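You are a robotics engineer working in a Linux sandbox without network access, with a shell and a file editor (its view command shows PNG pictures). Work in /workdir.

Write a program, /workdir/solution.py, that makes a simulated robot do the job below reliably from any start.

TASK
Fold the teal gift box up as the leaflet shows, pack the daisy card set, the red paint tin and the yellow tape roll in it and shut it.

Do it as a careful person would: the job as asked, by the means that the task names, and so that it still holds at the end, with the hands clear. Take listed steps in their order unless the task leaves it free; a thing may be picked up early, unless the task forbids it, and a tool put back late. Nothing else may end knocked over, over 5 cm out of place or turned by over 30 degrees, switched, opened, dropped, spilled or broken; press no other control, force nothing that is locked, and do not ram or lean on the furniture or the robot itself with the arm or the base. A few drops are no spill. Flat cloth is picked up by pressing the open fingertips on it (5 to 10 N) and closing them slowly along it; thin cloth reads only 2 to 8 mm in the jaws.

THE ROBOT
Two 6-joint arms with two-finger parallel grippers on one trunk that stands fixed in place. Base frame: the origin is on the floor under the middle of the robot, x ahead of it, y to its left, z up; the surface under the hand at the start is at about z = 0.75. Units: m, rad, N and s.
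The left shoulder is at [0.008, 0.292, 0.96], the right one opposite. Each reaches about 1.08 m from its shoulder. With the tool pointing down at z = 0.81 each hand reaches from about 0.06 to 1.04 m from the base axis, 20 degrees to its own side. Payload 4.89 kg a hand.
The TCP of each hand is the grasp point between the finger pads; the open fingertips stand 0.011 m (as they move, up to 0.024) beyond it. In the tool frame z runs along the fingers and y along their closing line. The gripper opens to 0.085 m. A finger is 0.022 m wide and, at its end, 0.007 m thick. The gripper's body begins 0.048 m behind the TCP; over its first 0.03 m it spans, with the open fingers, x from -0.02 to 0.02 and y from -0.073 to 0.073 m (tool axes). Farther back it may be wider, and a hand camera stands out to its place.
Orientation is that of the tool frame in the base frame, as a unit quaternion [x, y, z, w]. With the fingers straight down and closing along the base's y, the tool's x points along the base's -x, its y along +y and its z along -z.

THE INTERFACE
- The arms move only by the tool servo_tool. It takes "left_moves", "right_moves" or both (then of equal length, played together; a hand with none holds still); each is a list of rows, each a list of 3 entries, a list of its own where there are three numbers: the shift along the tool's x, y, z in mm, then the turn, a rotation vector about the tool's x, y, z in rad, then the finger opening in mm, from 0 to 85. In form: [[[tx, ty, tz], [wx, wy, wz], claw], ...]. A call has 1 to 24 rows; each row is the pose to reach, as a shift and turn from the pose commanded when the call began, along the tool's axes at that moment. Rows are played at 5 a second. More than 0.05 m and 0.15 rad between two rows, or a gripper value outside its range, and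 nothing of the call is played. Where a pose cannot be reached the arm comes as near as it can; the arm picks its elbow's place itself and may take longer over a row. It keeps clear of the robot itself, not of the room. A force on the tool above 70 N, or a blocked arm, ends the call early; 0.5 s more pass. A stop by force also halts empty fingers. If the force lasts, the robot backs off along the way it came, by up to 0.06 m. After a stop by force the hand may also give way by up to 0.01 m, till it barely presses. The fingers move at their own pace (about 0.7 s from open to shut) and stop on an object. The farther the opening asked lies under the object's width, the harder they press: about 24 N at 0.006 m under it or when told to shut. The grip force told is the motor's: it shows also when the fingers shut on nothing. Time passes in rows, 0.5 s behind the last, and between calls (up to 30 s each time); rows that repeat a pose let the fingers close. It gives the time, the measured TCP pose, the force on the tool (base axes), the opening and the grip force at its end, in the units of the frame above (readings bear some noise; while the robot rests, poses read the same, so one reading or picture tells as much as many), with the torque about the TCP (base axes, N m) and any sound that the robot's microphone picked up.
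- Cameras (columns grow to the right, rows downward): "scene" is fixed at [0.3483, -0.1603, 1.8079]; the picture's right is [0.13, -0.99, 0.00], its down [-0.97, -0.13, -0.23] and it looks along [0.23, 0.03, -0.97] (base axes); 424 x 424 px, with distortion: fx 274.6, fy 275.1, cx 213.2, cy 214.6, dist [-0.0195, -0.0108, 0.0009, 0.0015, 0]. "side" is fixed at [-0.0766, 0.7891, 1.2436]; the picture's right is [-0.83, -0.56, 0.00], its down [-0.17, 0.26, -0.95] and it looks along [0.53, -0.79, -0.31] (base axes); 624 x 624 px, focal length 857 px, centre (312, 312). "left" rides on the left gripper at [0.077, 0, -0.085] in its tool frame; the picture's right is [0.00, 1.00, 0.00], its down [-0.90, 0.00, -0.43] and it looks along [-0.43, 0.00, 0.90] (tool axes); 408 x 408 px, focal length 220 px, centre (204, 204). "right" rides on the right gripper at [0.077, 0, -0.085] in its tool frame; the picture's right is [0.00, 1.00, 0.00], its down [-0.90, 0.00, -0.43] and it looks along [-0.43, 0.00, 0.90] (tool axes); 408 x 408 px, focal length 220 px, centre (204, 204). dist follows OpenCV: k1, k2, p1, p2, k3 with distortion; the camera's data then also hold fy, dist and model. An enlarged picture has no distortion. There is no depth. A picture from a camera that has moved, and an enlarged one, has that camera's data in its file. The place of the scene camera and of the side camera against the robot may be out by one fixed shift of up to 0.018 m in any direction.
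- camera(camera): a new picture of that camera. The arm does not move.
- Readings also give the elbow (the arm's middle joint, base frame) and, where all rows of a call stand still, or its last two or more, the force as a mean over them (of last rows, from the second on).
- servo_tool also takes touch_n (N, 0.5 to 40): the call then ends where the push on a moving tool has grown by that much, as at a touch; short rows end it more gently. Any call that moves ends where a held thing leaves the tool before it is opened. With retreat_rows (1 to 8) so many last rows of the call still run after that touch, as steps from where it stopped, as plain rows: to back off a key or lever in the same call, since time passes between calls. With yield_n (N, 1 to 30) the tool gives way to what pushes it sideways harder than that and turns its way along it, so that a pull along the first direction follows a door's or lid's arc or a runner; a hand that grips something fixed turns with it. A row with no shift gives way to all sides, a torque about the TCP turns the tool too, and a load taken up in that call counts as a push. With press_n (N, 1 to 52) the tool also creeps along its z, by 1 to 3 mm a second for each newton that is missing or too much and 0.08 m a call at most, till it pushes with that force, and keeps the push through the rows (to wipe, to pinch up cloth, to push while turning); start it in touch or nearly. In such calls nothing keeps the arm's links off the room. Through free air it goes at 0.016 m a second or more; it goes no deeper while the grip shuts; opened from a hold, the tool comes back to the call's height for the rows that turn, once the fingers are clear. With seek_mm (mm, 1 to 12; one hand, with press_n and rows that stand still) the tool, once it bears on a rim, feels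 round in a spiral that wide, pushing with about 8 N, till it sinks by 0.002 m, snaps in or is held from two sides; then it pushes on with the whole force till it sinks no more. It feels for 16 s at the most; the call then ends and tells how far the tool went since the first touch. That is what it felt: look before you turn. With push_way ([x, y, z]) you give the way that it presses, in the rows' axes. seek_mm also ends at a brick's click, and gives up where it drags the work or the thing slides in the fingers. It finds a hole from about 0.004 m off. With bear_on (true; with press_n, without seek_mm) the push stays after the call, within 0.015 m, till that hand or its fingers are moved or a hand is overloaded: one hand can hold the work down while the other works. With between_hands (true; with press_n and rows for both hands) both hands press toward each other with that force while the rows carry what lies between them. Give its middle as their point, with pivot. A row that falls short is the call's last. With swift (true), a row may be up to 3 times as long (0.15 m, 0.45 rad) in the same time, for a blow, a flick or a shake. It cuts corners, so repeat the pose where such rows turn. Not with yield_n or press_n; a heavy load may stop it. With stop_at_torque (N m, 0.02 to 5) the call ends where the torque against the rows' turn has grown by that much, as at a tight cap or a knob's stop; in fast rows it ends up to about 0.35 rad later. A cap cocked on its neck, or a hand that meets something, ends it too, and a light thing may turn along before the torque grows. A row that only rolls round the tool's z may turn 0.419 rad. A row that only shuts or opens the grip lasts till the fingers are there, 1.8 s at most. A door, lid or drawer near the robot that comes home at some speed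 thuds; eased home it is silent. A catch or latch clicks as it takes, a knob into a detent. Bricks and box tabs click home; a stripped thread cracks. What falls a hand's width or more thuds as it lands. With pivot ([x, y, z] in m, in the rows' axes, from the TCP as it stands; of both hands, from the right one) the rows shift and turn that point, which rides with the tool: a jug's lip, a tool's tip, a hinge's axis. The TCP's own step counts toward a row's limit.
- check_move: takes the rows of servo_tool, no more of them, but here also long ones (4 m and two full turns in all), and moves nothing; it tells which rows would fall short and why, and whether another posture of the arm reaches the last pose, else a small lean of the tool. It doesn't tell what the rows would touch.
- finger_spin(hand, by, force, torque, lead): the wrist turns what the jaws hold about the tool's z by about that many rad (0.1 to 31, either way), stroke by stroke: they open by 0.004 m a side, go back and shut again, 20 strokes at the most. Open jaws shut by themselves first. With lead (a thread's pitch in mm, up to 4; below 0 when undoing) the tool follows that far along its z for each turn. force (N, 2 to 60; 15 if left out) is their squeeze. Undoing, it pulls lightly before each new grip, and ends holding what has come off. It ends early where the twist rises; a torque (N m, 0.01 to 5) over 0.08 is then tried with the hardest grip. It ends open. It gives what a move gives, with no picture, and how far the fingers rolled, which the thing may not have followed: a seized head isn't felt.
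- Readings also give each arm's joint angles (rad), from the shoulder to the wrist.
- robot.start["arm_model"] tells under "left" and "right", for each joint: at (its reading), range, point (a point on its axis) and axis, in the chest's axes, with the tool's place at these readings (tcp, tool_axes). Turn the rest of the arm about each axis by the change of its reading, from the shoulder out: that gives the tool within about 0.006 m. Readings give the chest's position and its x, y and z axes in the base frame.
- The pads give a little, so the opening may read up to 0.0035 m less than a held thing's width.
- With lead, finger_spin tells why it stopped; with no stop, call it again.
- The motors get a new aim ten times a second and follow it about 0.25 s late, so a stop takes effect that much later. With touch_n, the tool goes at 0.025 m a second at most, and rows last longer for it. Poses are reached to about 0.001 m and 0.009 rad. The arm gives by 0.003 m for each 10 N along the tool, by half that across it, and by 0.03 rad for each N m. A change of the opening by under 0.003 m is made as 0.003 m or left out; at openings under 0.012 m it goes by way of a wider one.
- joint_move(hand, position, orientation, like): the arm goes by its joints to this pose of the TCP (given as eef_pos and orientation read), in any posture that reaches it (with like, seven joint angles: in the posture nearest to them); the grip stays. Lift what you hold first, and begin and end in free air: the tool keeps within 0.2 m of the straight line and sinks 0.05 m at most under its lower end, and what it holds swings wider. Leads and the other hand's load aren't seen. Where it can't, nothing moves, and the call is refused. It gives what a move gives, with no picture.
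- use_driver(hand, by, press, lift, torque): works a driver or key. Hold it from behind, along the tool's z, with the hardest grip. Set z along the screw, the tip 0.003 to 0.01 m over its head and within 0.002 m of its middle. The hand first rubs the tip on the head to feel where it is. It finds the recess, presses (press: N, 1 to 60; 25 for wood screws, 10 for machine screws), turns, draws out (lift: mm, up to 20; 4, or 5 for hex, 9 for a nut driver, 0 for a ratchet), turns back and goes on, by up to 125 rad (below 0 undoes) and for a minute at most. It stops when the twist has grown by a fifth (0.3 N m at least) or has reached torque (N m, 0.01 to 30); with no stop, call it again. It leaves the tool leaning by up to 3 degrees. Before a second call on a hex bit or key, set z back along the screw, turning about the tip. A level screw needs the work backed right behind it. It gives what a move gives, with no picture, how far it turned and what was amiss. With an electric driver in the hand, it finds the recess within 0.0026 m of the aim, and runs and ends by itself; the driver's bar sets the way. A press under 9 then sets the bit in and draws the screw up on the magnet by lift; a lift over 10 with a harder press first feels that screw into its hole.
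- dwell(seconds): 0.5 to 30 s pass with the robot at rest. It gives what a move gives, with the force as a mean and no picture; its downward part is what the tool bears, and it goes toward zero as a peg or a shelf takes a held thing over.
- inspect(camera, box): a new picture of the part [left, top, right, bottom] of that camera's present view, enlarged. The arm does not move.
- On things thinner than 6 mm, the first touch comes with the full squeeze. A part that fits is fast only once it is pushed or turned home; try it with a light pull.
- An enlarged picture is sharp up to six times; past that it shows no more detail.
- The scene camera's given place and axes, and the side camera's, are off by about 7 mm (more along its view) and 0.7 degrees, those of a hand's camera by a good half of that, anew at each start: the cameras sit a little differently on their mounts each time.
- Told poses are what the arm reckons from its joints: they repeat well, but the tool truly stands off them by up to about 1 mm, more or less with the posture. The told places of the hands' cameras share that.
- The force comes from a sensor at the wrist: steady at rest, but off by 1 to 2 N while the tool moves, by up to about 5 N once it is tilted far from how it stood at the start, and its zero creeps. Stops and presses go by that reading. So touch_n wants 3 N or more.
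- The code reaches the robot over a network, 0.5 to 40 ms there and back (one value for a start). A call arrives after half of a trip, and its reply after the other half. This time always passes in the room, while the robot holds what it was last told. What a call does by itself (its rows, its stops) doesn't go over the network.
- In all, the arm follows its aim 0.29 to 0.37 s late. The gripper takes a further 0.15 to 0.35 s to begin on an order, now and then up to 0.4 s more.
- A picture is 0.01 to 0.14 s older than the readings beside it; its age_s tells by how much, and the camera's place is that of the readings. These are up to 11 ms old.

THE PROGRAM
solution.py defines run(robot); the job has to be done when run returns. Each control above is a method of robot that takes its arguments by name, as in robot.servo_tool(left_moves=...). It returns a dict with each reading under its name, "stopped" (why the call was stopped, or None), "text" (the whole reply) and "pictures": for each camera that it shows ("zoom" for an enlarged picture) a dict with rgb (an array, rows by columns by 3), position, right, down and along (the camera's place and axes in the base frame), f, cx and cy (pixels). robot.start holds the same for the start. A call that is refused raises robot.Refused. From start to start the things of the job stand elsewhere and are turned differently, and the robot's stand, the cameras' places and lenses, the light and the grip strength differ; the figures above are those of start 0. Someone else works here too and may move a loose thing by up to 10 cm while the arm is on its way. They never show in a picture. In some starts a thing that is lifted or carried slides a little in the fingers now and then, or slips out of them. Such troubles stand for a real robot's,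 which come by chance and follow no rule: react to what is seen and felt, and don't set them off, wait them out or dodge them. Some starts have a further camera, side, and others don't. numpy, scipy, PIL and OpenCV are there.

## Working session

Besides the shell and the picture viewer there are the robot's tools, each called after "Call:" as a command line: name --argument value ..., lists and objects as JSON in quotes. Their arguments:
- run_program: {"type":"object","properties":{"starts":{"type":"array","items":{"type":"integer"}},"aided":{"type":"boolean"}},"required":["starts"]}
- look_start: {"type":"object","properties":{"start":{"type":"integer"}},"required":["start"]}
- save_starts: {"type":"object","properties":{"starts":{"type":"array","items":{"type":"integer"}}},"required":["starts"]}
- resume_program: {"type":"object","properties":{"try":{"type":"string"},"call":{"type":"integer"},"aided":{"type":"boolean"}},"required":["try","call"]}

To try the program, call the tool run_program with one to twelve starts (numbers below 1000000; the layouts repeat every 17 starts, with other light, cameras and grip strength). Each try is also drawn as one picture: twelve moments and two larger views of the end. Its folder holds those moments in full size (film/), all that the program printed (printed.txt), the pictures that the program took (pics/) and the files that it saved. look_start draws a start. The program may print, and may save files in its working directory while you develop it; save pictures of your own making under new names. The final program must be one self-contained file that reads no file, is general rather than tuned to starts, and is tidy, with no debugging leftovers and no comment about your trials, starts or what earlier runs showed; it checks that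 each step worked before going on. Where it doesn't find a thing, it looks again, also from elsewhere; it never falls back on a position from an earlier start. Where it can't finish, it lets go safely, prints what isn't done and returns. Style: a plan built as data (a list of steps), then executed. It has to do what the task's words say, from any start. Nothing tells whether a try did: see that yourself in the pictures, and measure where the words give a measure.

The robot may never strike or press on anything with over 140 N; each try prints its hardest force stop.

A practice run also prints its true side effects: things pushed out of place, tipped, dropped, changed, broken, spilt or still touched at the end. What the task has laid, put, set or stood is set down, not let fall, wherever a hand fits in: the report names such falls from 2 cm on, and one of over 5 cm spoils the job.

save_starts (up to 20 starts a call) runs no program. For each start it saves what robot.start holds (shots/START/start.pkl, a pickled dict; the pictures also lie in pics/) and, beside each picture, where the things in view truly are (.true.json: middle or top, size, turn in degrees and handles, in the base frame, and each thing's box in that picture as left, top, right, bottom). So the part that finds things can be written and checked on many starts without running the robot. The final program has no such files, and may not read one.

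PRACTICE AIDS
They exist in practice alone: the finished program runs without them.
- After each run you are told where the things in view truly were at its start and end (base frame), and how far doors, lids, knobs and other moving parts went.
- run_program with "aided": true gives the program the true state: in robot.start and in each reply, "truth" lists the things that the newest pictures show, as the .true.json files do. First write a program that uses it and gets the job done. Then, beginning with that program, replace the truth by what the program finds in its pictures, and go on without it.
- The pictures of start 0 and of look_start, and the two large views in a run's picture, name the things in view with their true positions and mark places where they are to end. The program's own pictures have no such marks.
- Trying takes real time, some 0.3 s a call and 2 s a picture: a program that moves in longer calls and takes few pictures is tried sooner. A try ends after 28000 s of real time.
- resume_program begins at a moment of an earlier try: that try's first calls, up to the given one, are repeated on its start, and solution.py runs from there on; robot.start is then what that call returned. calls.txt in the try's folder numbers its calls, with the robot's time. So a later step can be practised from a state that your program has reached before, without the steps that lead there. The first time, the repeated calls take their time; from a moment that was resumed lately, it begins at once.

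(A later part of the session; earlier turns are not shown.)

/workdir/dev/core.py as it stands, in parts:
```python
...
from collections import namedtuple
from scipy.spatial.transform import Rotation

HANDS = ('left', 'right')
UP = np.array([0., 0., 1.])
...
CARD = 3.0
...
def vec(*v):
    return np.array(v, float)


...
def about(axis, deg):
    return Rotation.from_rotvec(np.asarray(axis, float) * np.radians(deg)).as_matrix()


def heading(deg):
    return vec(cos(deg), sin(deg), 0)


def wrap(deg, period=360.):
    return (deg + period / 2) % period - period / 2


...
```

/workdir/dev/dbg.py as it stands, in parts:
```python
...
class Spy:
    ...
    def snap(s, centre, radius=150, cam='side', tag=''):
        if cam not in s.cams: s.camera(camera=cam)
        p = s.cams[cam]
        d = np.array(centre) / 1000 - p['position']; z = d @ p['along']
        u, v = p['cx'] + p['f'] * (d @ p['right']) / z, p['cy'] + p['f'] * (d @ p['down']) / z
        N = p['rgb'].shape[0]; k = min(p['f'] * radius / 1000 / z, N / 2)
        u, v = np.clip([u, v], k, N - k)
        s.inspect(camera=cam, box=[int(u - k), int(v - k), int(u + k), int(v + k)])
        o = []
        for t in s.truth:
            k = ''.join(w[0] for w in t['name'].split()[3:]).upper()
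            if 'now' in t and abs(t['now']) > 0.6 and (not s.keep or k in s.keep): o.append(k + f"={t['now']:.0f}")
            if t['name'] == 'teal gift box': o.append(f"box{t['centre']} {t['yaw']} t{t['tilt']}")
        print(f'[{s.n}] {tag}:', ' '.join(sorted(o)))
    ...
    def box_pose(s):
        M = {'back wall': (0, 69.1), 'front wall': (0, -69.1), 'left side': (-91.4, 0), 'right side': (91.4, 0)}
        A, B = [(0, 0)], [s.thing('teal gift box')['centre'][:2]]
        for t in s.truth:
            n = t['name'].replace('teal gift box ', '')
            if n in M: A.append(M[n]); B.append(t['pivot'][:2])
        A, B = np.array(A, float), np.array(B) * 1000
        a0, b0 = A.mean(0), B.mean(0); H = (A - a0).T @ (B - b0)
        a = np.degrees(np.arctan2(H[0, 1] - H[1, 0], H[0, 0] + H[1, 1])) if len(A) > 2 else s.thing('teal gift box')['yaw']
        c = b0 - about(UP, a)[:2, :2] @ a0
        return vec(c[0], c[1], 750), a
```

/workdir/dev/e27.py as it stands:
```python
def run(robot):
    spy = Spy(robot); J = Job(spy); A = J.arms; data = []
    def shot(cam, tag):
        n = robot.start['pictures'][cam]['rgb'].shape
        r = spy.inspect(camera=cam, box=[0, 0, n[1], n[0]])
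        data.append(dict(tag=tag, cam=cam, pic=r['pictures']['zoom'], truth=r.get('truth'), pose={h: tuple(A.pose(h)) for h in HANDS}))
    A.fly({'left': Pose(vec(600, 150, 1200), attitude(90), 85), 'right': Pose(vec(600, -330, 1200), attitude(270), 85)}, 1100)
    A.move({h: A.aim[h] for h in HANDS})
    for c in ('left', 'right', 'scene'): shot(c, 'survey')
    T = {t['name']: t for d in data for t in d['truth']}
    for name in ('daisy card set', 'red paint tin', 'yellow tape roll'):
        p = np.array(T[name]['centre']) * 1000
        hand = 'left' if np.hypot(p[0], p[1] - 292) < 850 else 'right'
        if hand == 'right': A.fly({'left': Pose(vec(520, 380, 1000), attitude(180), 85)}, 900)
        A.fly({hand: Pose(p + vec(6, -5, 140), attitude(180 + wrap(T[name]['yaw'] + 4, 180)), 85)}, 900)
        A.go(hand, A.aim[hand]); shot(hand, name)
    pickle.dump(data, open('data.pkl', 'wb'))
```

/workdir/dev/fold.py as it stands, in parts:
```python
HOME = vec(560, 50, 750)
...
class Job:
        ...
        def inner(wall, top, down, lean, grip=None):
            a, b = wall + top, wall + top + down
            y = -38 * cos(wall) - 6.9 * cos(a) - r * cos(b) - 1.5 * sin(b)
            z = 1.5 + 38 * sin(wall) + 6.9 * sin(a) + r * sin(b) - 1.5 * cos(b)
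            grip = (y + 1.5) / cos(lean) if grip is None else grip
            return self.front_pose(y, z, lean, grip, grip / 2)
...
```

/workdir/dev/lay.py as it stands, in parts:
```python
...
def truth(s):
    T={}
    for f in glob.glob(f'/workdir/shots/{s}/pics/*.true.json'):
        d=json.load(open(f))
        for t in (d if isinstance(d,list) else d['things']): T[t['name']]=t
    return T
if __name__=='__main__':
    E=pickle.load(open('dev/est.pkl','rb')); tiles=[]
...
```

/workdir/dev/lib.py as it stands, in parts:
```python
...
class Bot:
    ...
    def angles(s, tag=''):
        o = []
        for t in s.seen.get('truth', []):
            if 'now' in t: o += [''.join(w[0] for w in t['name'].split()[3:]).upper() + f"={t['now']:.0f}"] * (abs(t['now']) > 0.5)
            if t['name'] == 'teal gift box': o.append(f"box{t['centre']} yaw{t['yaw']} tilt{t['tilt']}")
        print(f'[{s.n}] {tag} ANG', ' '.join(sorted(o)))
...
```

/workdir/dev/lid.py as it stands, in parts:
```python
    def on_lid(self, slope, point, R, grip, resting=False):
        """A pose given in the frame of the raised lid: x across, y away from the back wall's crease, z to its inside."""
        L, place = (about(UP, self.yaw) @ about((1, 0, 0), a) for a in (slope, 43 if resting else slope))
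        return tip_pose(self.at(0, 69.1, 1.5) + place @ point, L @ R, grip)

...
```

View /tmp/m.png

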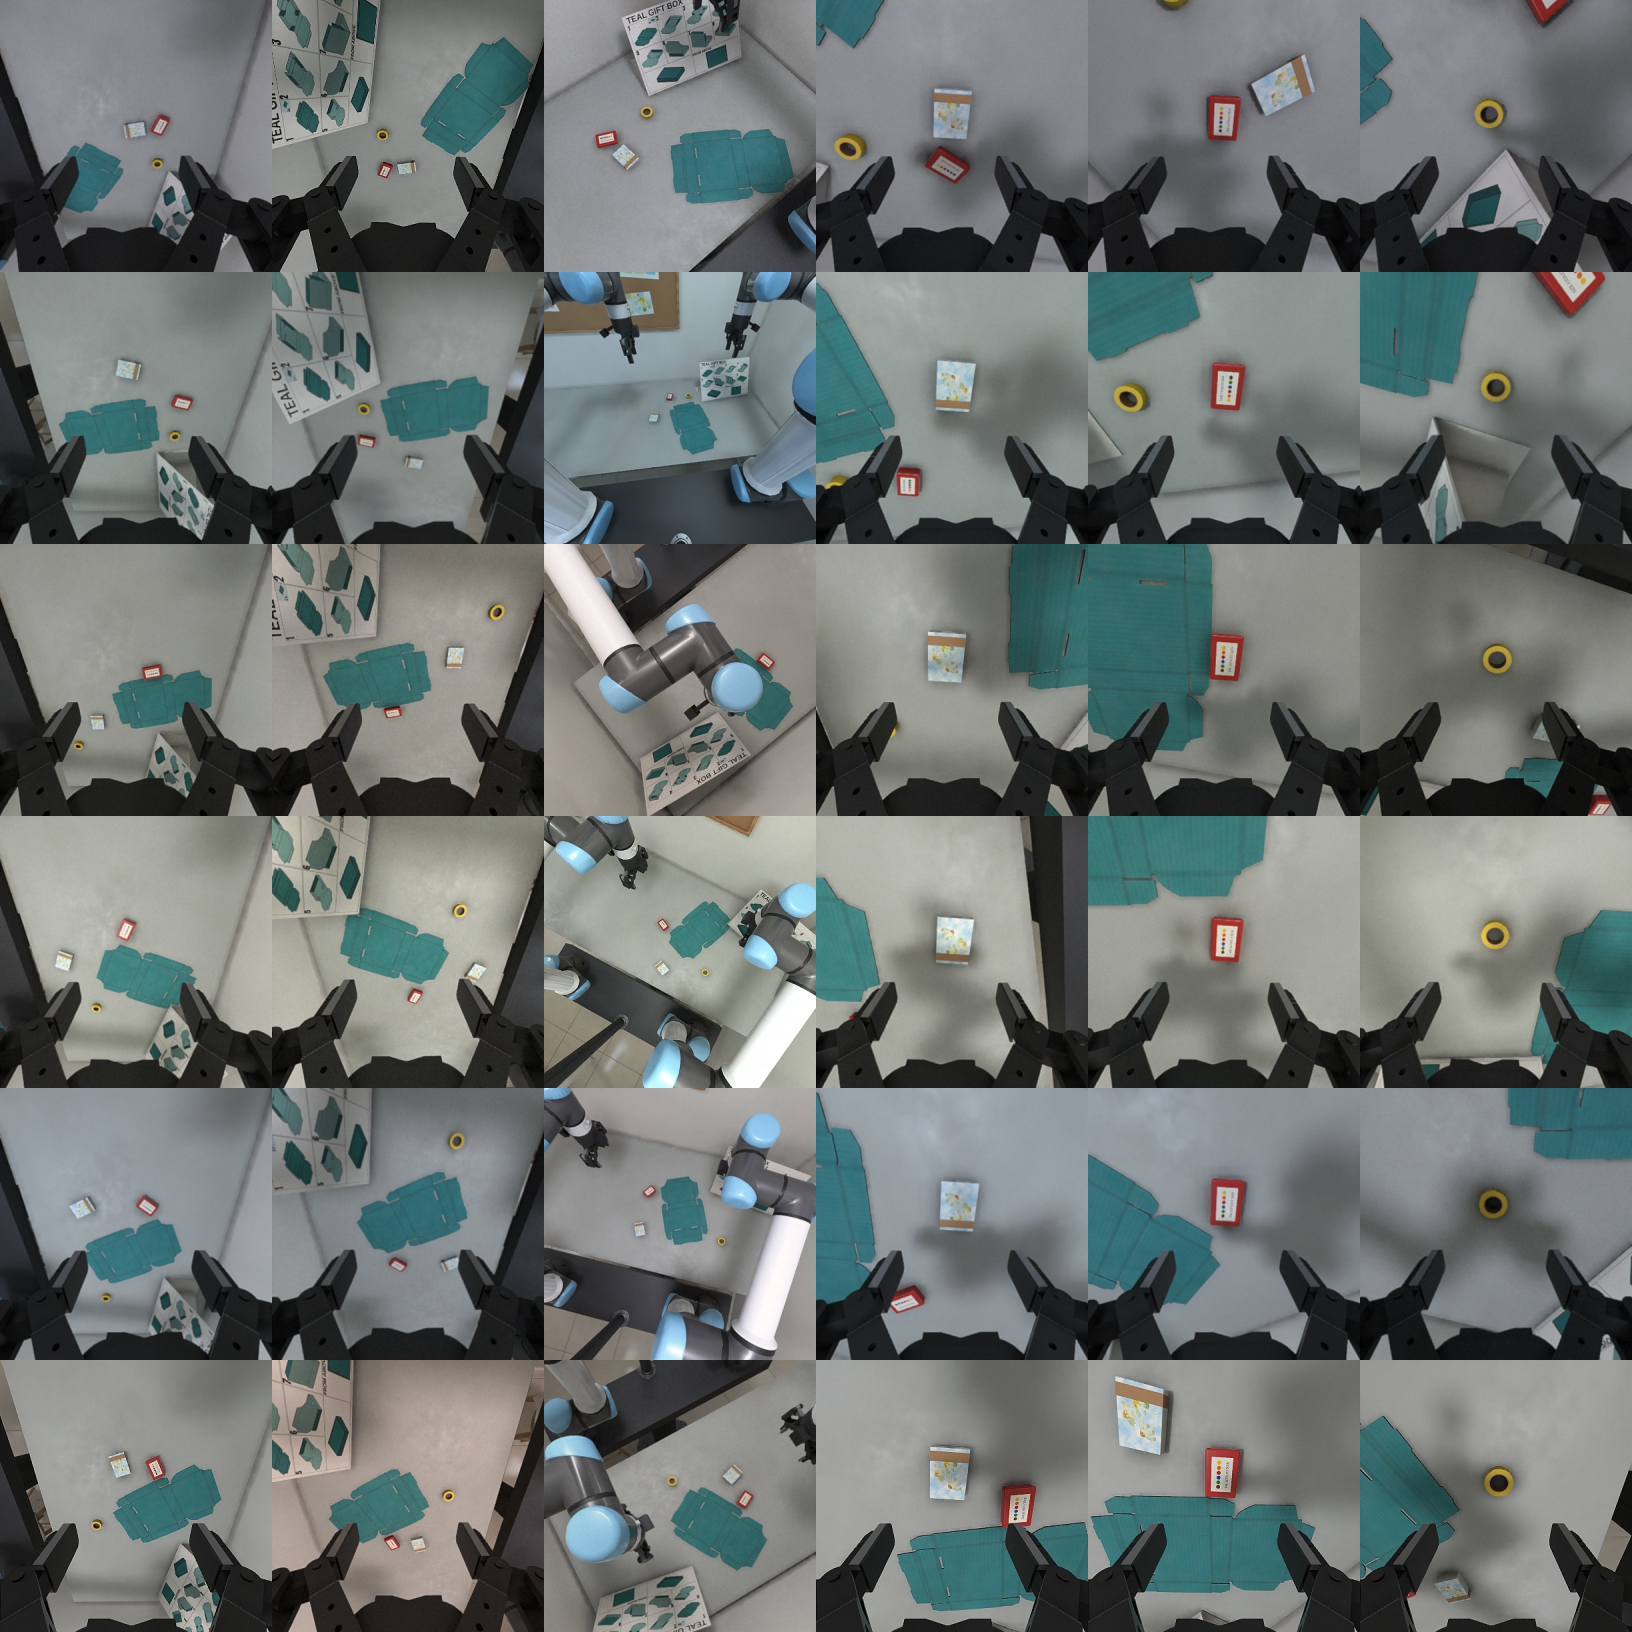

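```bash
cd /workdir
python3 - <<'EOF'
import pickle,glob,numpy as np,cv2
rows=[]
for f in sorted(glob.glob('/workdir/runs/043*/data.pkl')):
    D=pickle.load(open(f,'rb')); d=D[3]; rgb=d['pic']['rgb'].astype(np.float32)
    s=rgb.sum(2); m=np.median(rgb[(s>np.percentile(s,45))],0); c=cv2.GaussianBlur(rgb/m,(0,0),.7)
    k=c[110:230,145:265]; L=k.mean(2)
    br=(k[...,2]-k[...,0])/L
    up=lambda a:cv2.resize(np.clip(a,0,255).astype(np.uint8),(264,264),interpolation=cv2.INTER_NEAREST)
    g=lambda a:np.repeat(a[...,None],3,2)
    rows.append(np.vstack([up(k*140),up(g(128+br*600)),up(g(255.*((np.abs(br)>.07)|(L>1.25))))]))
    print(m, L[60,60], L[60,15], L[110,60])
cv2.imwrite('/tmp/m.png',np.hstack(rows)[:,:,::-1])
EOF
```

```text
[137. 139. 144.] 1.1024791 0.89395326 0.57529813
[147. 155. 152.] 1.252378 0.9291024 0.6663073
[149. 151. 143.] 1.0840307 0.90819186 0.9817546
[173. 174. 165.] 1.3073701 0.87982345 0.8049696
[150. 158. 165.] 1.0816528 0.97874236 0.58104795
[158. 159. 157.] 0.8773961 0.8975479 0.8909016
```

View /tmp/m.png

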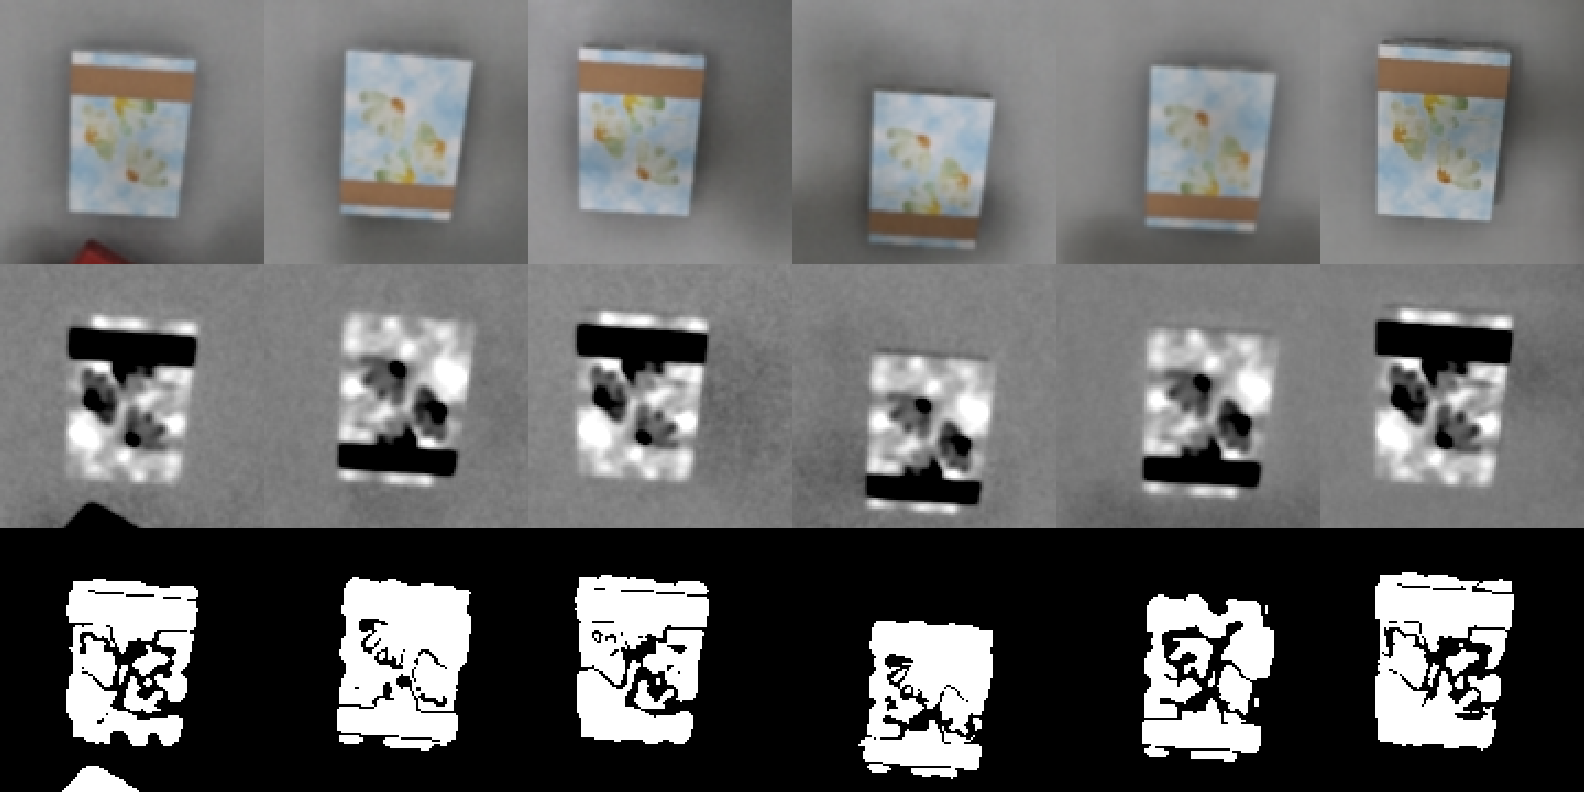

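```bash
cd /workdir && cat > dev/eyes.py <<'EOF'


# ---------------------------------------------------------------- the things

TABLE = 750.
Item = namedtuple('Item', 'name length width height tint')
CARDS = Item('daisy card set', 78., 55., 18., 'pastel')
TIN = Item('red paint tin', 74., 49., 20., 'red')
TAPE = Item('yellow tape roll', 44., 44., 19., 'yellow')
ITEMS = (CARDS, TIN, TAPE)
Place = namedtuple('Place', 'x y yaw')
Panel = namedtuple('Panel', 'parent crease out outline')


def both_halves(*half):
    return list(half) + [(-x, y) for x, y in half[::-1]]


def box_panels():
    """The flat blank: x to the box's right side, y to its lid; `out` is the heading away from each crease."""
    panels = {
        'base': Panel(None, (0, 0), 0, both_halves((91.4, -69.1), (91.4, 69.1))),
        'front wall': Panel('base', (0, -69.1), -90, both_halves((93.2, -69.1), (93.2, -107.1))),
        'wall top': Panel('front wall', (0, -107.1), -90, both_halves((89.2, -107.1), (89.2, -114))),
        'inner wall': Panel('wall top', (0, -114), -90, both_halves(
            (89.2, -114), (86, -150), (68, -150), (66, -153), (35, -153), (33, -150))),
        'back wall': Panel('base', (0, 69.1), 90, both_halves((91.7, 69.1), (91.7, 108.2))),
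        'lid': Panel('back wall', (0, 108.2), 90, both_halves((88, 108.2), (88, 236))),
        'flap': Panel('lid', (0, 236), 90, both_halves((82, 236), (70.5, 265)))}
    for hand, s in (('left', -1), ('right', 1)):
        for name, parent, (x, y), out, outline in (
                ('side', 'base', (91.4, 0), 90 - 90 * s, ((91.4, -66.7), (129.7, -66.7), (129.7, 66.7), (91.4, 66.7))),
                ('front ear', hand + ' side', (0, -65.7), -90, ((94.6, -65.7), (128, -65.7), (128, -94.2), (118, -114.7), (94.6, -114.7))),
                ('back ear', hand + ' side', (0, 65.7), 90, ((94.6, 65.7), (128, 65.7), (128, 90.7), (118, 110.7), (94.6, 110.7))),
                ('wing', 'lid', (87, 0), 90 - 90 * s, ((87, 114), (102, 121), (112, 133), (117.4, 147), (117.4, 217), (87, 229)))):
            panels[hand + ' ' + name] = Panel(parent, (s * x, y), out, [(s * u, v) for u, v in outline])
    return panels


PANELS = box_panels()


def folded(name, points, folds):
    """Where points of a flat panel lie, in the box's frame, with the creases at these angles."""
    while name != 'base':
        parent, crease, out, _ = PANELS[name]
        hinge = vec(*crease, CARD / 2)
        points = (points - hinge) @ about(heading(out - 90), folds.get(name, 0)).T + hinge
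        name = parent
    return points


def box_faces(folds):
    """For an eye in the box's frame, the faces that it sees."""
    sheets = [[folded(name, vec(*[(x, y, z) for x, y in panel.outline]), folds) for z in (0, CARD)]
              for name, panel in PANELS.items()]
    return lambda eye: [inner if (eye - inner[0]) @ (inner[0] - outer[0]) > 0 else outer for outer, inner in sheets]


def top_face(item):
    if item is TAPE:
        return vec(*[heading(a) * item.width / 2 + item.height * UP for a in range(0, 360, 20)])
    return vec(*[(x * item.length / 2, y * item.width / 2, item.height) for x, y in ((1, 1), (-1, 1), (-1, -1), (1, -1))])


def placed(place, points):
    return np.asarray(points, float) @ about(UP, place[2]).T + vec(place[0], place[1], TABLE)


def local(place, points):
    return (points - vec(place[0], place[1], TABLE)) @ about(UP, place[2])


# ---------------------------------------------------------------- seeing

MAP_CORNER, MAP_SIZE = vec(100, -760), vec(960, 1560)
CONTRAST = {'teal': (-1, 1, 0), 'red': (1, -1, 0), 'yellow': (.5, .5, -1), 'pastel': (0, .5, .5)}
MOUNT_PLAY = vec(3, 3, 3, .005, .005, .005)


class View:
    """A hand camera's picture, its colours taken relative to the table's grey."""

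    def __init__(self, picture, mount):
        rgb = picture['rgb'].astype(np.float32) + 2
        grey = (rgb.min(2) > .75 * rgb.max(2)) & (rgb.min(2) > .5 * np.percentile(rgb.min(2), 95))
        self.colour = cv2.GaussianBlur(rgb / np.median(rgb[grey], axis=0), (0, 0), .7)
        self.eye = vec(*picture['position']) * 1000
        self.axes = vec(picture['right'], picture['down'], picture['along'])
        self.focal, self.middle = picture['f'], vec(picture['cx'], picture['cy']) - .5
        self.mount = mount

    def pixels(self, points, mount=None):
        mount = self.mount if mount is None else mount
        seen = (points - self.eye) @ (Rotation.from_rotvec(mount[3:]).as_matrix() @ self.axes).T + mount[:3]
        return self.middle + self.focal * seen[..., :2] / np.maximum(seen[..., 2:], 1)

    @staticmethod
    def sample(image, pixels, outside=0.):
        return cv2.remap(image.astype(np.float32), pixels.astype(np.float32), None, cv2.INTER_LINEAR,
                         borderMode=cv2.BORDER_CONSTANT, borderValue=outside)

    def mask(self, tint):
        r, g, b = cv2.split(self.colour)
        teal = (g > 1.55 * r) & (b < 1.35 * g) & (g > .17)
        return {'teal': teal,
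                'table': ~teal & (np.minimum(r, b) > .5),
                'red': (r > 2 * g) & (r > 2 * b) & (r > .3),
                'yellow': (g > 2 * b) & (g > .65 * r) & (r > g) & (r > .4),
                'pastel': (b > 1.07 * r) & (b > 1.02 * g) & (r > .55) | (b > 1.25)
                          | (r > 1.2 * g) & (r < 1.7 * g) & (g > 1.15 * b) & (g < 1.7 * b) & (r > .6)}[tint]

    def from_above(self, tint, height, cell):
        """How much of each cell of a map of the table shows that tint."""
        x, y = np.meshgrid(*[np.arange(0, size, cell) + corner for corner, size in zip(MAP_CORNER, MAP_SIZE)])
        return self.sample(self.mask(tint), self.pixels(np.dstack([x, y, np.full_like(x, TABLE + height)])))

    def edges(self, faces, place, tint, span):
        """Points of a model's outline, the outline's normals, and where along them the picture has the edge."""
        faces = faces(local(place, self.eye))
        covered = np.zeros(self.colour.shape[:2], np.uint8)
        points, normals = [], []
        for face in faces:
            corners = self.pixels(placed(place, face))
            cv2.fillPoly(covered, [np.round(corners * 16).astype(np.int32)], 1, shift=4)
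            sense = np.sign(cv2.contourArea(corners.astype(np.float32), oriented=True))
            for a, b, (dx, dy) in zip(face, np.roll(face, -1, 0), np.roll(corners, -1, 0) - corners):
                count = int(np.linalg.norm(b - a) / 5)
                points += [a + (b - a) * (i + .5) / count for i in range(count)]
                normals += [sense * vec(dy, -dx) / max(np.hypot(dx, dy), 1e-6)] * count
        points, normals = np.array(points), np.array(normals)
        steps = np.arange(-span - 1, span + 1.1, .5)
        lines = self.pixels(placed(place, points))[:, None] + normals[:, None] * steps[:, None]
        outer = self.sample(covered, lines[:, steps > 1.6], 1).max(1) < .5
        points, normals, lines = points[outer], normals[outer], lines[outer]
        if not len(points):
            return points, normals, normals, 0
        profile = self.sample(self.colour @ np.float32(CONTRAST[tint]), lines, np.nan)
        drop = np.nan_to_num(profile[:, :-4] - profile[:, 4:])
        rows, best = np.arange(len(drop)), drop[:, 1:-1].argmax(1) + 1
        before, peak, after = (drop[rows, best + i] for i in (-1, 0, 1))
        good = (peak > .08) & (peak >= np.maximum(before, after))
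        if tint == 'teal':
            good &= self.sample(self.mask('table'), lines[rows, best + 2, None] + 3 * normals[:, None])[:, 0] > .5
        finer = .25 * (before - after) / np.minimum(before - 2 * peak + after, -1e-6)
        found = lines[rows, best + 2] + normals * finer[:, None]
        return points[good], normals[good], found[good], len(points)


def fit_outline(views, faces, place, tint, mounts=()):
    """Slides and turns a model till its outline meets the pictures' edges; the listed camera mounts are fitted too.

    Returns the place and the share of the outline that was met."""
    def split(state):
        return state[:3], {id(m): state[3 + 6 * i:9 + 6 * i] * MOUNT_PLAY for i, m in enumerate(mounts)}

    def misses(state):
        place, trial = split(state)
        return np.concatenate([((view.pixels(placed(place, points), trial.get(id(view.mount))) - found) * normals).sum(1)
                               for view, (points, normals, found, _) in zip(views, edges)] + [state[3:] / 2])

    state = np.concatenate([place] + [m / MOUNT_PLAY for m in mounts])
    for span in (10, 6, 3):
        edges = [view.edges(faces, state[:3], tint, span) for view in views]
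        if sum(len(e[0]) for e in edges) < 8:
            return place, 0.
        state = least_squares(misses, state, loss='cauchy', f_scale=span / 6).x
        for mount in mounts:
            mount[:] = split(state)[1][id(mount)]
    return Place(*state[:2], wrap(state[2])), (np.abs(misses(state)) < 1).sum() / sum(e[3] for e in edges)


def spot_box(views, folds, cell=5.):
    """Searches the whole table for the box's teal shape; returns its rough place, or None."""
    teal = sum(view.from_above('teal', CARD, cell) for view in views)
    evidence = np.clip(2 * teal - sum(view.from_above('table', CARD, cell) for view in views), -1, 1)
    half = int(290 / cell)
    evidence = np.pad(evidence, half)
    faces = box_faces(folds)(vec(0, 0, 1e5))
    best = (0, None)
    for yaw in range(-180, 180, 4):
        shape = np.zeros((2 * half + 1,) * 2, np.float32)
        for face in faces:
            cv2.fillPoly(shape, [np.round((face @ about(UP, yaw).T)[:, :2] / cell + half).astype(np.int32)], 1)
        _, score, _, at = cv2.minMaxLoc(cv2.matchTemplate(evidence, shape / shape.sum(), cv2.TM_CCORR))
        best = max(best, (score, Place(*(MAP_CORNER + cell * vec(*at)), yaw)), key=lambda b: b[0])
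    return best[1] if best[0] > .6 else None


def spot_item(views, item, cell=2.):
    """Looks for a patch of the item's tint and size; returns its rough place, or None."""
    best = (22, None)
    for view in views:
        patches = (view.from_above(item.tint, item.height, cell) > .4).astype(np.uint8)
        patches = cv2.morphologyEx(patches, cv2.MORPH_CLOSE, np.ones((4, 4)))
        for contour in cv2.findContours(patches, cv2.RETR_EXTERNAL, cv2.CHAIN_APPROX_SIMPLE)[0]:
            middle, (a, b), yaw = cv2.minAreaRect(contour)
            misfit = abs(max(a, b) * cell - item.length) + abs(min(a, b) * cell - item.width)
            if misfit < best[0] and cv2.contourArea(contour) > .45 * a * b:
                best = (misfit, Place(*(MAP_CORNER + cell * (vec(*middle) - 1)), wrap(yaw + 90 * (a < b), 180)))
    return best[1]
EOF
sed -i 's/^from scipy.spatial.transform import Rotation/from scipy.optimize import least_squares\nfrom scipy.spatial.transform import Rotation/' dev/core.py
cat > dev/t1.py <<'EOF'
import pickle,glob,time
exec(open('/workdir/dev/core.py').read()); exec(open('/workdir/dev/eyes.py').read())
np.set_printoptions(precision=1,suppress=True)
for f in sorted(glob.glob('/workdir/runs/043*/data.pkl')):
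    D=pickle.load(open(f,'rb')); T={t['name']:t for d in D for t in d['truth']}
    M={h:np.zeros(6) for h in HANDS}; V=[View(d['pic'],M[d['cam']]) for d in D[:2]]
    tr=lambda n:np.r_[np.array(T[n]['centre'][:2])*1000,T[n]['yaw']]
    t0=time.time(); p=spot_box(V,{}); t1=time.time()
    q,s=fit_outline(V,box_faces({}),p,'teal')
    q2,s2=fit_outline(V,box_faces({}),q,'teal',list(M.values()))
    print(f[-16:-9],'box',np.array(p)-tr('teal gift box'),np.array(q)-tr('teal gift box'),'%.2f'%s,np.array(q2)-tr('teal gift box'),'%.2f'%s2,'%.1f %.1f'%(t1-t0,time.time()-t1),M['left']/MOUNT_PLAY,M['right']/MOUNT_PLAY)
    for it,d in zip(ITEMS,D[3:]):
        e=lambda p:None if p is None else np.r_[(np.array(p)-tr(it.name))[:2],wrap(p[2]-tr(it.name)[2],180)]
        a=[spot_item([v],it) for v in V]; v=View(d['pic'],M[d['cam']]); b=spot_item([v],it)
        c,s=fit_outline([v],lambda eye:[top_face(it)],b,it.tint) if b else (None,0)
        print('   ',it.tint,e(a[0]),e(a[1]),'hover',e(b),e(c),'%.2f'%s)
EOF
python3 dev/t1.py
```

```text
start18 box [ 2. -3.  1.] [ 0.2 -3.1 -0.2] 0.37 [-2.1  0.1  0.4] 0.84 0.1 0.1 [-0.4 -0.6  3.7 -1.1 -1.6 -0.5] [-0.4 -0.7  2.9  1.  -0.5  1.6]
    pastel [-0.7  2.9 -0.9] [-2.9  0.5  0.5] hover [-3.7 -4.4 -0.5] [-4.9 -5.4  0.2] 0.46
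    red None [-3.7 -5.4  0.8] hover [ 1.8 -6.9  1.6] [ 1.7 -6.9  0.6] 1.00
    yellow [ -1.  10. -23.] None hover [ -6.   2. -23.] [ -6.4   3.8 -23. ] 0.56
start23 box [-3.  5.  0.] [-3.4  2.9  0.1] 0.77 [-0.6 -6.4 -0.2] 0.97 0.1 0.1 [ 0.5  0.4  0.3  2.  -1.7 -0.1] [ 0.5  4.2  1.   1.1  0.2 -1.2]
    pastel [ 1.3 -5.1 -2. ] [-15.  -2. -79.] hover [ 1.8  0.6 -1.5] [ 1.1  0.5 -0.6] 0.92
    red None None hover [ 0.9  0.5 -0. ] [ 0.8  1.3 -0.2] 0.70
    yellow [ -2.   0. -24.] [ -2.5 -13.5 -69. ] hover [ -6.  12. -24.] [ -5.8  10.3 -24. ] 0.72
start25 box [-5.  1.  2.] [-1.6 -0.3  0.2] 0.34 [-4.  -3.5  0.2] 0.87 0.1 0.1 [ 0.1  0.4  0.4  3.7 -0.5 -0.8] [ 0.1  2.3  3.2  2.  -1.1 -0.1]
    pastel [ -5. -16. -90.] [-5. -5.  0.] hover [-4.  0.  0.] [-3.5  0.2 -0.3] 0.92
    red None None hover [-1.2 -4.2 -0.7] [-1.2 -3.6 -0.5] 0.67
    yellow [-0.9  5.5 65. ] [ -1.  -6. -11.] hover [-1.2 -4.6 15.6] [ 0.  -4.  15.6] 0.89
start33 box [ 3. -6. -1.] [2.2 0.6 1.1] 0.35 [-3.8 10.8  0.8] 0.96 0.1 0.1 [-0.5  6.   4.3  0.3  1.3  2.8] [-2.   0.   0.8  2.7 -0.7  0.2]
    pastel [-7.2  8.9  1.2] [-6.1  9.2 -0.2] hover [ -0.1 -13.8   1.2] [  0.  -14.5   0.3] 0.92
    red None None hover [ -1.5 -15.9   1. ] [ -1.4 -15.8   1.1] 0.93
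    yellow [  0.  15. -68.] None hover [-16.   0.  22.] [-13.8  -0.4  22. ] 0.67
start46 box [-2. -3. -1.] [ 1.6 -5.3  0.2] 0.72 [ 0.6 10.2 -1. ] 0.99 0.1 0.1 [ 0.1  4.4  2.2  0.1 -0.6 -3.3] [ 0.1  0.2  0.8  3.8 -0.7 -3.8]
    pastel [ 5.7 15.3 -3.2] [-8.  13.1 86. ] hover [-12.   -3.2  -1. ] [-12.6  -3.6  -0.5] 0.85
    red None None hover [-9.3 11.  -0.9] [-9.3 10.9 -0.9] 0.98
    yellow [  0.  20. -18.] None hover [  2.  -2. -18.] [  1.7  -3.9 -18. ] 0.67
start55 box [ 0. -3.  1.] [ 3.5 -0.5 -0.3] 0.53 [-2.   9.  -0.3] 0.95 0.1 0.1 [ 0.7  3.2 -1.8 -0.5 -0.3 -0.4] [ 0.6 -0.1  3.1  1.7 -2.4 -0.7]
    pastel [-2.2 10.2  0.8] [ -0.8   1.4 -88.6] hover [-6.6  9.4 -0.6] [-6.4  9.3 -0.4] 0.94
    red [-2.8 10.6  0.6] None hover [-8.   9.   0.6] [-8.   8.3  0.8] 0.74
    yellow None None hover [  3. -13. -39.] [  2.6 -11.4 -39. ] 0.94
```

```bash
cd /workdir && cat > dev/t2.py <<'EOF'
import pickle,glob,time,sys
exec(open('/workdir/dev/core.py').read()); exec(open('/workdir/dev/eyes.py').read())
np.set_printoptions(precision=1,suppress=True)
def overlay(v,faces,q,tint='teal',k=3,gain=1):
    im=cv2.resize(np.clip(v.colour*150,0,255).astype(np.uint8),None,fx=k,fy=k,interpolation=cv2.INTER_CUBIC)
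    P=lambda p:tuple(np.round(((p+.5)*k-.5)*16).astype(int))
    for f in faces(local(q,v.eye)): cv2.polylines(im,[np.array([P(p) for p in v.pixels(placed(q,f))],np.int32)],True,(255,255,0),1,cv2.LINE_AA,4)
    pts,n,fo,_=v.edges(faces,q,tint,3)
    for p in fo: cv2.circle(im,P(p),24,(255,0,0),-1,cv2.LINE_AA,4)
    return im
if __name__=='__main__':
    ims=[];R=[]
    for f in sorted(glob.glob('/workdir/runs/043*/data.pkl')):
        D=pickle.load(open(f,'rb'))
        V=[View(d['pic'],np.zeros(6)) for d in D[:2]]; p=spot_box(V,{})
        for v in V:
            q,s=fit_outline([v],box_faces({}),p,'teal'); q,s=fit_outline([v],box_faces({}),q,'teal',[v.mount]); print('%.2f'%s,v.mount/MOUNT_PLAY)
            pts,n,fo,_=v.edges(box_faces({}),q,'teal',3); r=((fo-v.pixels(placed(q,pts)))*n).sum(1); R+=list(np.c_[pts[:,:2],r])
        if '25' in f[-12:] or '33' in f[-12:]:
            c=v.pixels(placed(q,vec(0,50,0))).astype(int)*4; im=overlay(v,box_faces({}),q,k=4); ims.append(im[max(0,c[1]-300):,max(0,c[0]-400):][:600,:800])
    R=np.array(R); im=np.full((600,1600,3),255,np.uint8)
    for x,y in {(round(a,1),round(b,1)) for a,b,_ in R}:
        m=np.median(R[(abs(R[:,0]-x)<.1)&(abs(R[:,1]-y)<.1),2]); cv2.circle(im,(int(600+y*2.2),int(300+x*2.2)),int(1+abs(m)*8),(255,0,0) if m>0 else (0,0,255),-1)
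    print(np.median(R[:,2]))
    cv2.imwrite('/tmp/m.png',np.vstack([np.hstack(ims),im])[:,:,::-1])
EOF
python3 dev/t2.py
```

```text
0.71 [-0.  -0.1  4.4 -1.6 -1.1 -0.3]
0.97 [-0.  -0.1  3.2  0.8  0.2  0.1]
0.92 [-0.  -0.1  0.1  2.  -1.9 -0.2]
1.02 [ 0.   0.3 -0.8  1.  -0.2 -0.1]
0.85 [-0.  -0.   0.1  3.9 -0.8 -0.2]
0.90 [-0.  -0.2  1.8  2.3 -0.9 -0.3]
0.92 [ 0.  -0.3  1.2  0.3  2.7  0.2]
1.00 [-0.  -0.2  0.7  2.7 -0.3 -0.1]
0.96 [-0.  -0.   0.1  0.  -2.2 -0.2]
1.02 [-0.  -0.2  0.5  3.8 -2.5 -0.2]
0.98 [ 0.   0.1 -3.3 -0.5 -0.5 -0.2]
0.91 [-0.  -0.2  3.   1.8 -2.8 -0.2]
-0.005070168524995686
```

View /tmp/m.png

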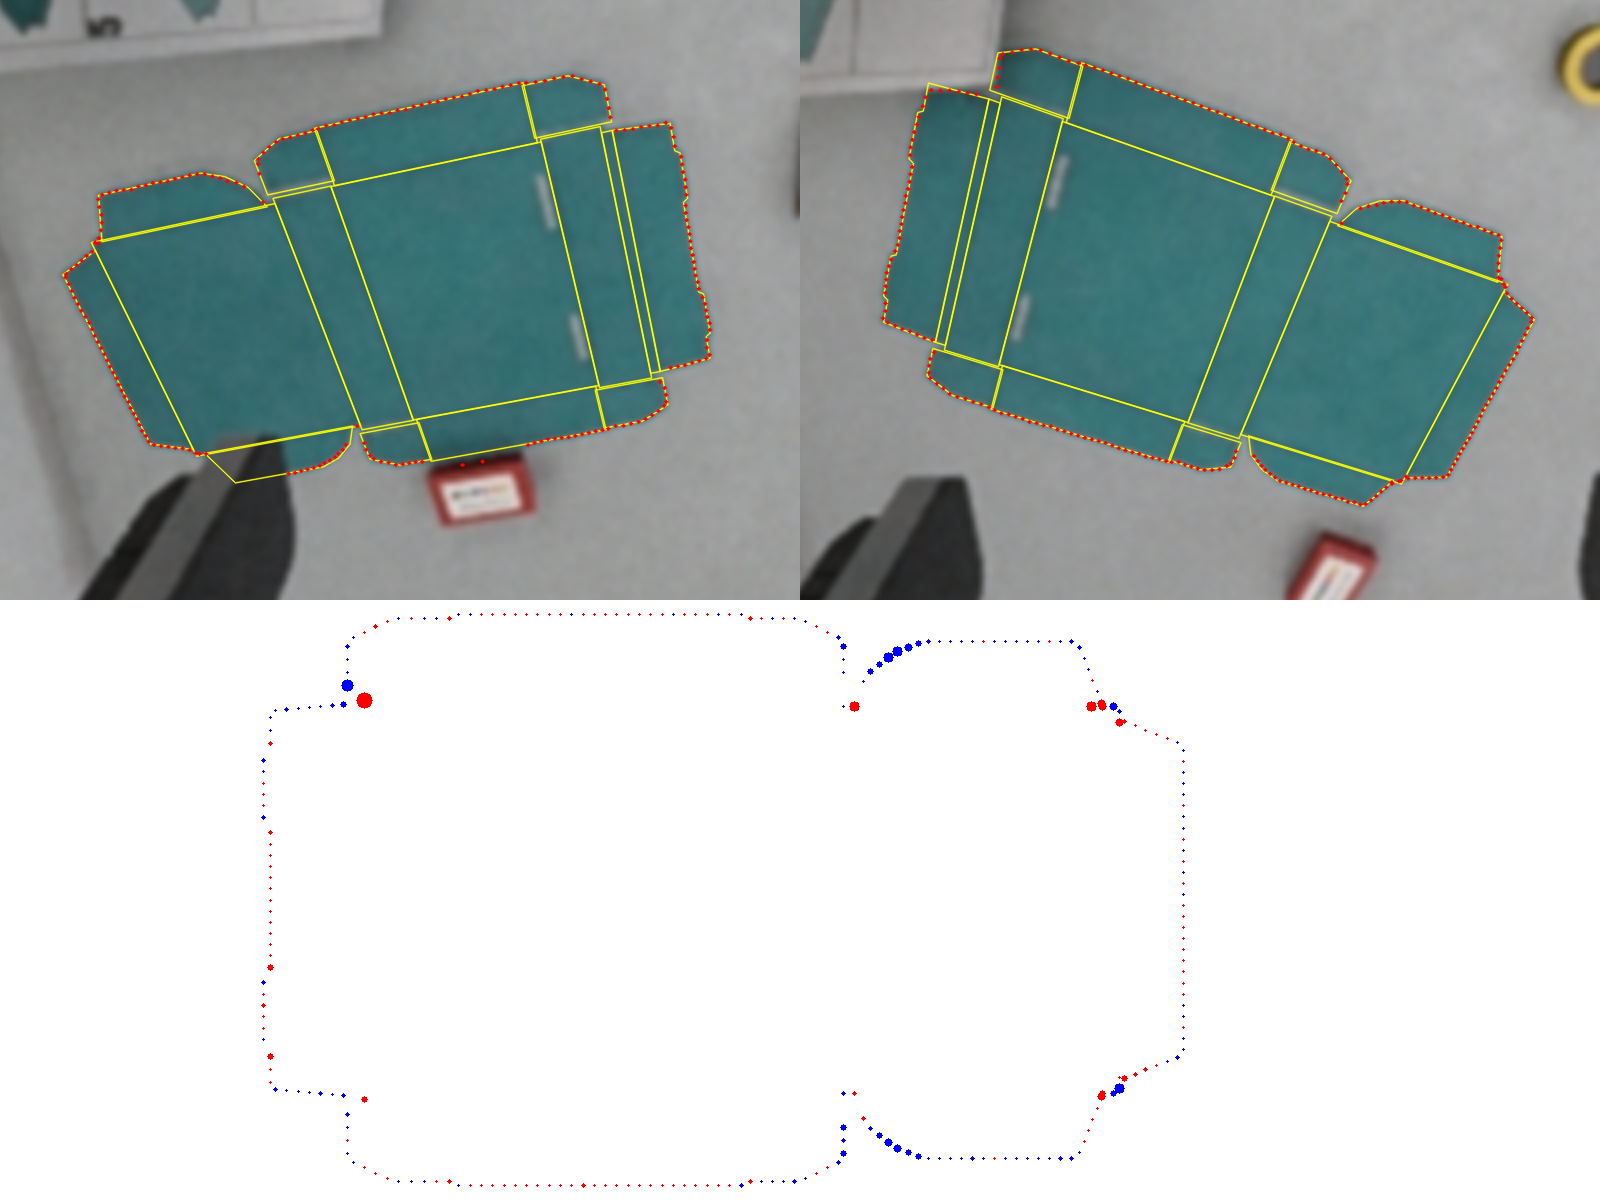

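```bash
cd /workdir
cat dev/e9.py dev/e17.py dev/e20.py; for r in 031 032; do sed -n '/^def run/,$p' runs/${r}_start9/solution.py; done; cut -c1-170 runs/032_start9/printed.txt runs/033_start9/printed.txt
```

```text
def run(robot):
    spy = Spy(robot); J = Job(spy); A = J.arms
    def loc():
        spy.camera(camera='scene'); J.centre, J.yaw = spy.box_pose(); print(f'[{spy.n}] box', J.centre, round(J.yaw, 1))
    A.move({'left': tip_pose(vec(600, 150, 950), attitude(180)), 'right': tip_pose(vec(450, -400, 1000), attitude(180))})
    for name, w, spot in (('red paint tin', 49, (700, 520)), ('daisy card set', 55, (400, 520))):
        t = spy.thing(name); c = vec(*t['centre'][:2], 0.752) * 1000
        R = attitude(180 + wrap(t['yaw'], 180))
        at = lambda p, g, R=R: tip_pose(p, R, w)._replace(grip=g)
        A.go('left', [at(c + 100 * UP, 80), at(c + 20 * UP, 80)]); A.go('left', at(c, 80), step=8)
        A.grip('left', w - 4)
        s = vec(*spot, 752); R = attitude(180)
        A.go('left', [at(c + 80 * UP, w - 4), at(s + 80 * UP, w - 4, R), at(s + 6 * UP, w - 4, R)])
        A.feel('left', -10 * UP); A.grip('left', 80); A.go('left', A.shifted('left', 80 * UP))
    loc(); J.drag(); loc()
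    for i in range(3):
        if abs(J.yaw) > 4: J.swivel(); loc()
    J.retire('left'); loc()
    J.hold('right', 0, -20)
    J.fold('left', (91.4, 20), 0, 38.4, 90, 146); spy.snap(J.at(0, 0, 30), tag='right side')
    J.fold('left', (-91.4, 20), 180, 38.4, 90, 146); spy.snap(J.at(0, 0, 30), tag='left side')
    J.ear('left', -1, 1); spy.snap(J.at(0, 0, 30), tag='ear')
    J.ear('left', 1, 1); spy.snap(J.at(0, 0, 30), tag='ear')
    J.retire('left', 'right'); loc()
    J.hold('left', 0, 20)
    J.ear('right', -1, -1); J.ear('right', 1, -1); spy.snap(J.at(0, 0, 30), tag='ear')
    J.retire('right'); spy.snap(J.at(0, 0, 30), cam='scene', tag='ear')

def run(robot):
    spy = Spy(robot); J = Job(spy); A = J.arms
    def loc():
        spy.camera(camera='scene'); J.centre, J.yaw = spy.box_pose(); print(f'[{spy.n}] box', J.centre, round(J.yaw, 1)); J.follow(); J.centre, J.yaw = spy.box_pose()
    loc()
    J.hold('right', 0, -20)
    J.fold('left', (-91.4, 20), 180, 38.4, 90, 176)
    J.fold('left', (91.4, 20), 0, 38.4, 90, 176); spy.snap(J.at(0, 0, 30), tag='sides'); print(J.centre, spy.box_pose())
    J.ear('left', -1, 1); J.ear('left', 1, 1); spy.snap(J.at(0, 0, 30), tag='ear')
    J.retire('left', 'right'); loc()
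    J.hold('left', 0, 35); print(A.force('left'))
    J.ear('right', -1, -1); J.ear('right', 1, -1)
    J.retire('right'); loc(); spy.snap(J.at(0, 0, 30), cam='scene', tag='ear')
    J.raise_front('right', lambda tag: spy.snap(J.at(-30, -60, 30), 110, tag=tag))

def run(robot):
    spy = Spy(robot); J = Job(spy); A = J.arms; A.bearing.add('left'); J.anchor['left'] = A.tip('left')
    spy.camera(camera='scene'); J.centre, J.yaw = spy.box_pose(); print(J.centre, J.yaw)
    look = lambda tag: spy.snap(J.at(-30, -60, 30), 110, tag=tag)
    J.raise_front('right', look); J.follow()
    J.roll_front('right', look)
    A.grip('right', 40); look('open')
    A.go('right', A.shifted('right', 60 * UP)); look('up')
def run(robot):
    spy = Spy(robot); J = Job(spy); A = J.arms; A.bearing.add('left'); J.anchor['left'] = A.tip('left')
    spy.camera(camera='scene'); J.centre, J.yaw = spy.box_pose(); print(J.centre, J.yaw)
    look = lambda tag: spy.snap(J.at(-30, -60, 30), 110, tag=tag)
    J.square('right', -1, -45); J.square('right', 1, -45); look('squared')
    J.raise_front('right', look); J.follow()
    J.roll_front('right', look)
    A.grip('right', 40); look('open')
    A.go('right', A.shifted('right', 60 * UP)); look('up')
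def run(robot):
    spy = Spy(robot); J = Job(spy); A = J.arms; A.bearing.add('left'); J.anchor['left'] = A.tip('left')
    spy.camera(camera='scene'); J.centre, J.yaw = spy.box_pose(); print(J.centre, J.yaw)
    look = lambda tag: spy.snap(J.at(-30, -60, 30), 110, tag=tag)
    J.raise_front('right', look); J.follow()
    J.roll_front('right', look)
    A.grip('right', 40); look('open')
    A.go('right', A.shifted('right', 60 * UP)); look('up')
[556.2  50.2 750. ] -0.8996587283379338
edge 81.5 [-0.6 -1.9 -0.7]
held 1.8
edge 86.2 [0.4 0.1 1. ]
held 2.1
edge 86.1 [ 0.1 -1.1  1.7]
held 2.3
edge 82.2 [-1.4  1.8  3. ]
held 6.5
[20] prised: FW=7 LBE=88 LFE=89 LS=85 RBE=91 RFE=90 RS=85 WT=5 box[0.556, 0.051, 0.751] -1.0 t0
[23] wall up [ 0.6 -3.6 -0.2]: FW=77 IW=3 LBE=88 LFE=89 LS=85 RBE=91 RFE=90 RS=85 WT=9 box[0.556, 0.051, 0.751] -1.0 t0
[25] pinch [ 0.5 -2.6  1.9] 2.9: FW=76 IW=-2 LBE=88 LFE=89 LS=85 RBE=91 RFE=90 RS=85 WT=6 box[0.556, 0.051, 0.751] -1.0 t0
[27] creased [-3.7  0.9  8.1] 2.9: IW=96 LBE=88 LFE=89 LS=85 RBE=91 RFE=90 RS=85 WT=14 box[0.556, 0.05, 0.751] -1.0 t0
[31] released: FW=24 IW=46 LBE=88 LFE=89 LS=85 RBE=91 RFE=90 RS=85 WT=7 box[0.556, 0.05, 0.751] -1.0 t0
[34] stood [ 0.3 -3.   0.8]: FW=80 IW=79 LBE=88 LFE=89 LS=85 RBE=91 RFE=90 RS=85 WT=13 box[0.556, 0.05, 0.751] -1.0 t0
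[36] down 110 [-0.4 -1.2  2.7] 37.7: FW=85 IW=96 LBE=88 LFE=89 LS=85 RBE=91 RFE=90 RS=85 WT=16 box[0.556, 0.05, 0.751] -1.0 t0
   [37] TEXT stopped in row 4 (right hand): the held thing left the tool; the commanded pose is now the measured one
[39] down 135 [-0.6 -3.   4.8] 28.7: FW=87 IW=117 LBE=88 LFE=89 LS=85 RBE=91 RFE=90 RS=85 WT=16 box[0.556, 0.05, 0.751] -1.0 t0
[41] down 154 [-0.3 -0.4  7.1] 21.5: FW=90 IW=128 LBE=88 LFE=90 LS=85 RBE=91 RFE=90 RS=85 WT=18 box[0.556, 0.05, 0.751] -1.0 t0
[43] down 166 [0.5 4.  6.3] 19.7: FW=90 IW=128 LBE=88 LFE=90 LS=86 RBE=91 RFE=90 RS=86 WT=25 box[0.556, 0.05, 0.751] -1.0 t0
[46] pinched [-0.2 -0.3  3.5] 9.3: FW=91 IW=123 LBE=88 LFE=90 LS=86 RBE=91 RFE=90 RS=87 WT=56 box[0.556, 0.05, 0.751] -1.0 t0
[48] sunk [-2.  -1.7 16.5] 9.3: FW=91 IW=121 LBE=88 LFE=90 LS=87 RBE=91 RFE=90 RS=87 WT=58 box[0.556, 0.05, 0.751] -1.0 t0
[50] open: FW=87 IW=104 LBE=88 LFE=89 LS=87 RBE=91 RFE=89 RS=87 WT=42 box[0.556, 0.05, 0.751] -1.0 t0
[52] up: FW=52 IW=73 LBE=88 LFE=88 LS=85 RBE=91 RFE=88 RS=86 WT=30 box[0.556, 0.05, 0.751] -1.0 t0
[556.2  50.2 750. ] -0.8996587283379338 [ -1.  -65.8  14.3]
[7] over [ 4.1 11.1  7.2]: FW=91 IW=120 LBE=88 LFE=90 LS=87 RBE=91 RFE=90 RS=87 WT=60 box[0.56, 0.048, 0.753] -2.0 t2
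True [ 69.5 -63.8  55.5]
[10] press [ 0.3  1.  17.9] [ 70.5 -64.2  43.3] [ 0.  -1.   0.2] 9.3: FW=91 IW=119 LBE=88 LFE=90 LS=87 RBE=91 RFE=90 RS=87 WT=60 box[0.56, 0.048, 0.753] -2.0 t1
[12] press [-4.1  2.4 34.8] [ 70.7 -64.6  43. ] [ 2.3 -1.2  0.2] 9.3: FW=91 IW=119 LBE=88 LFE=90 LS=87 RBE=91 RFE=90 RS=87 WT=61 box[0.56, 0.047, 0.753] -2.0 t1
[14] press [-6.3  3.6 50.4] [ 71.1 -64.8  42.5] [ 4.3 -1.8  0.2] 9.3: FW=90 IW=117 LBE=88 LFE=90 LS=87 RBE=91 RFE=90 RS=87 WT=63 box[0.56, 0.047, 0.753] -2.0 t1
   [15] TEXT heard: click, click
[16] let go [ 71.6 -64.3  39.1]: FW=89 IW=85 LBE=88 LFE=90 LS=90 RBE=91 RFE=90 RS=90 WT=95 box[0.561, 0.047, 0.752] -2.0 t1
[19] eased: FW=89 IW=85 LBE=88 LFE=90 LS=90 RBE=91 RFE=90 RS=90 WT=94 box[0.56, 0.046, 0.752] -2.0 t0
[21] up: FW=89 IW=85 LBE=88 LFE=90 LS=90 RBE=91 RFE=90 RS=90 WT=94 box[0.56, 0.046, 0.752] -2.0 t0
```

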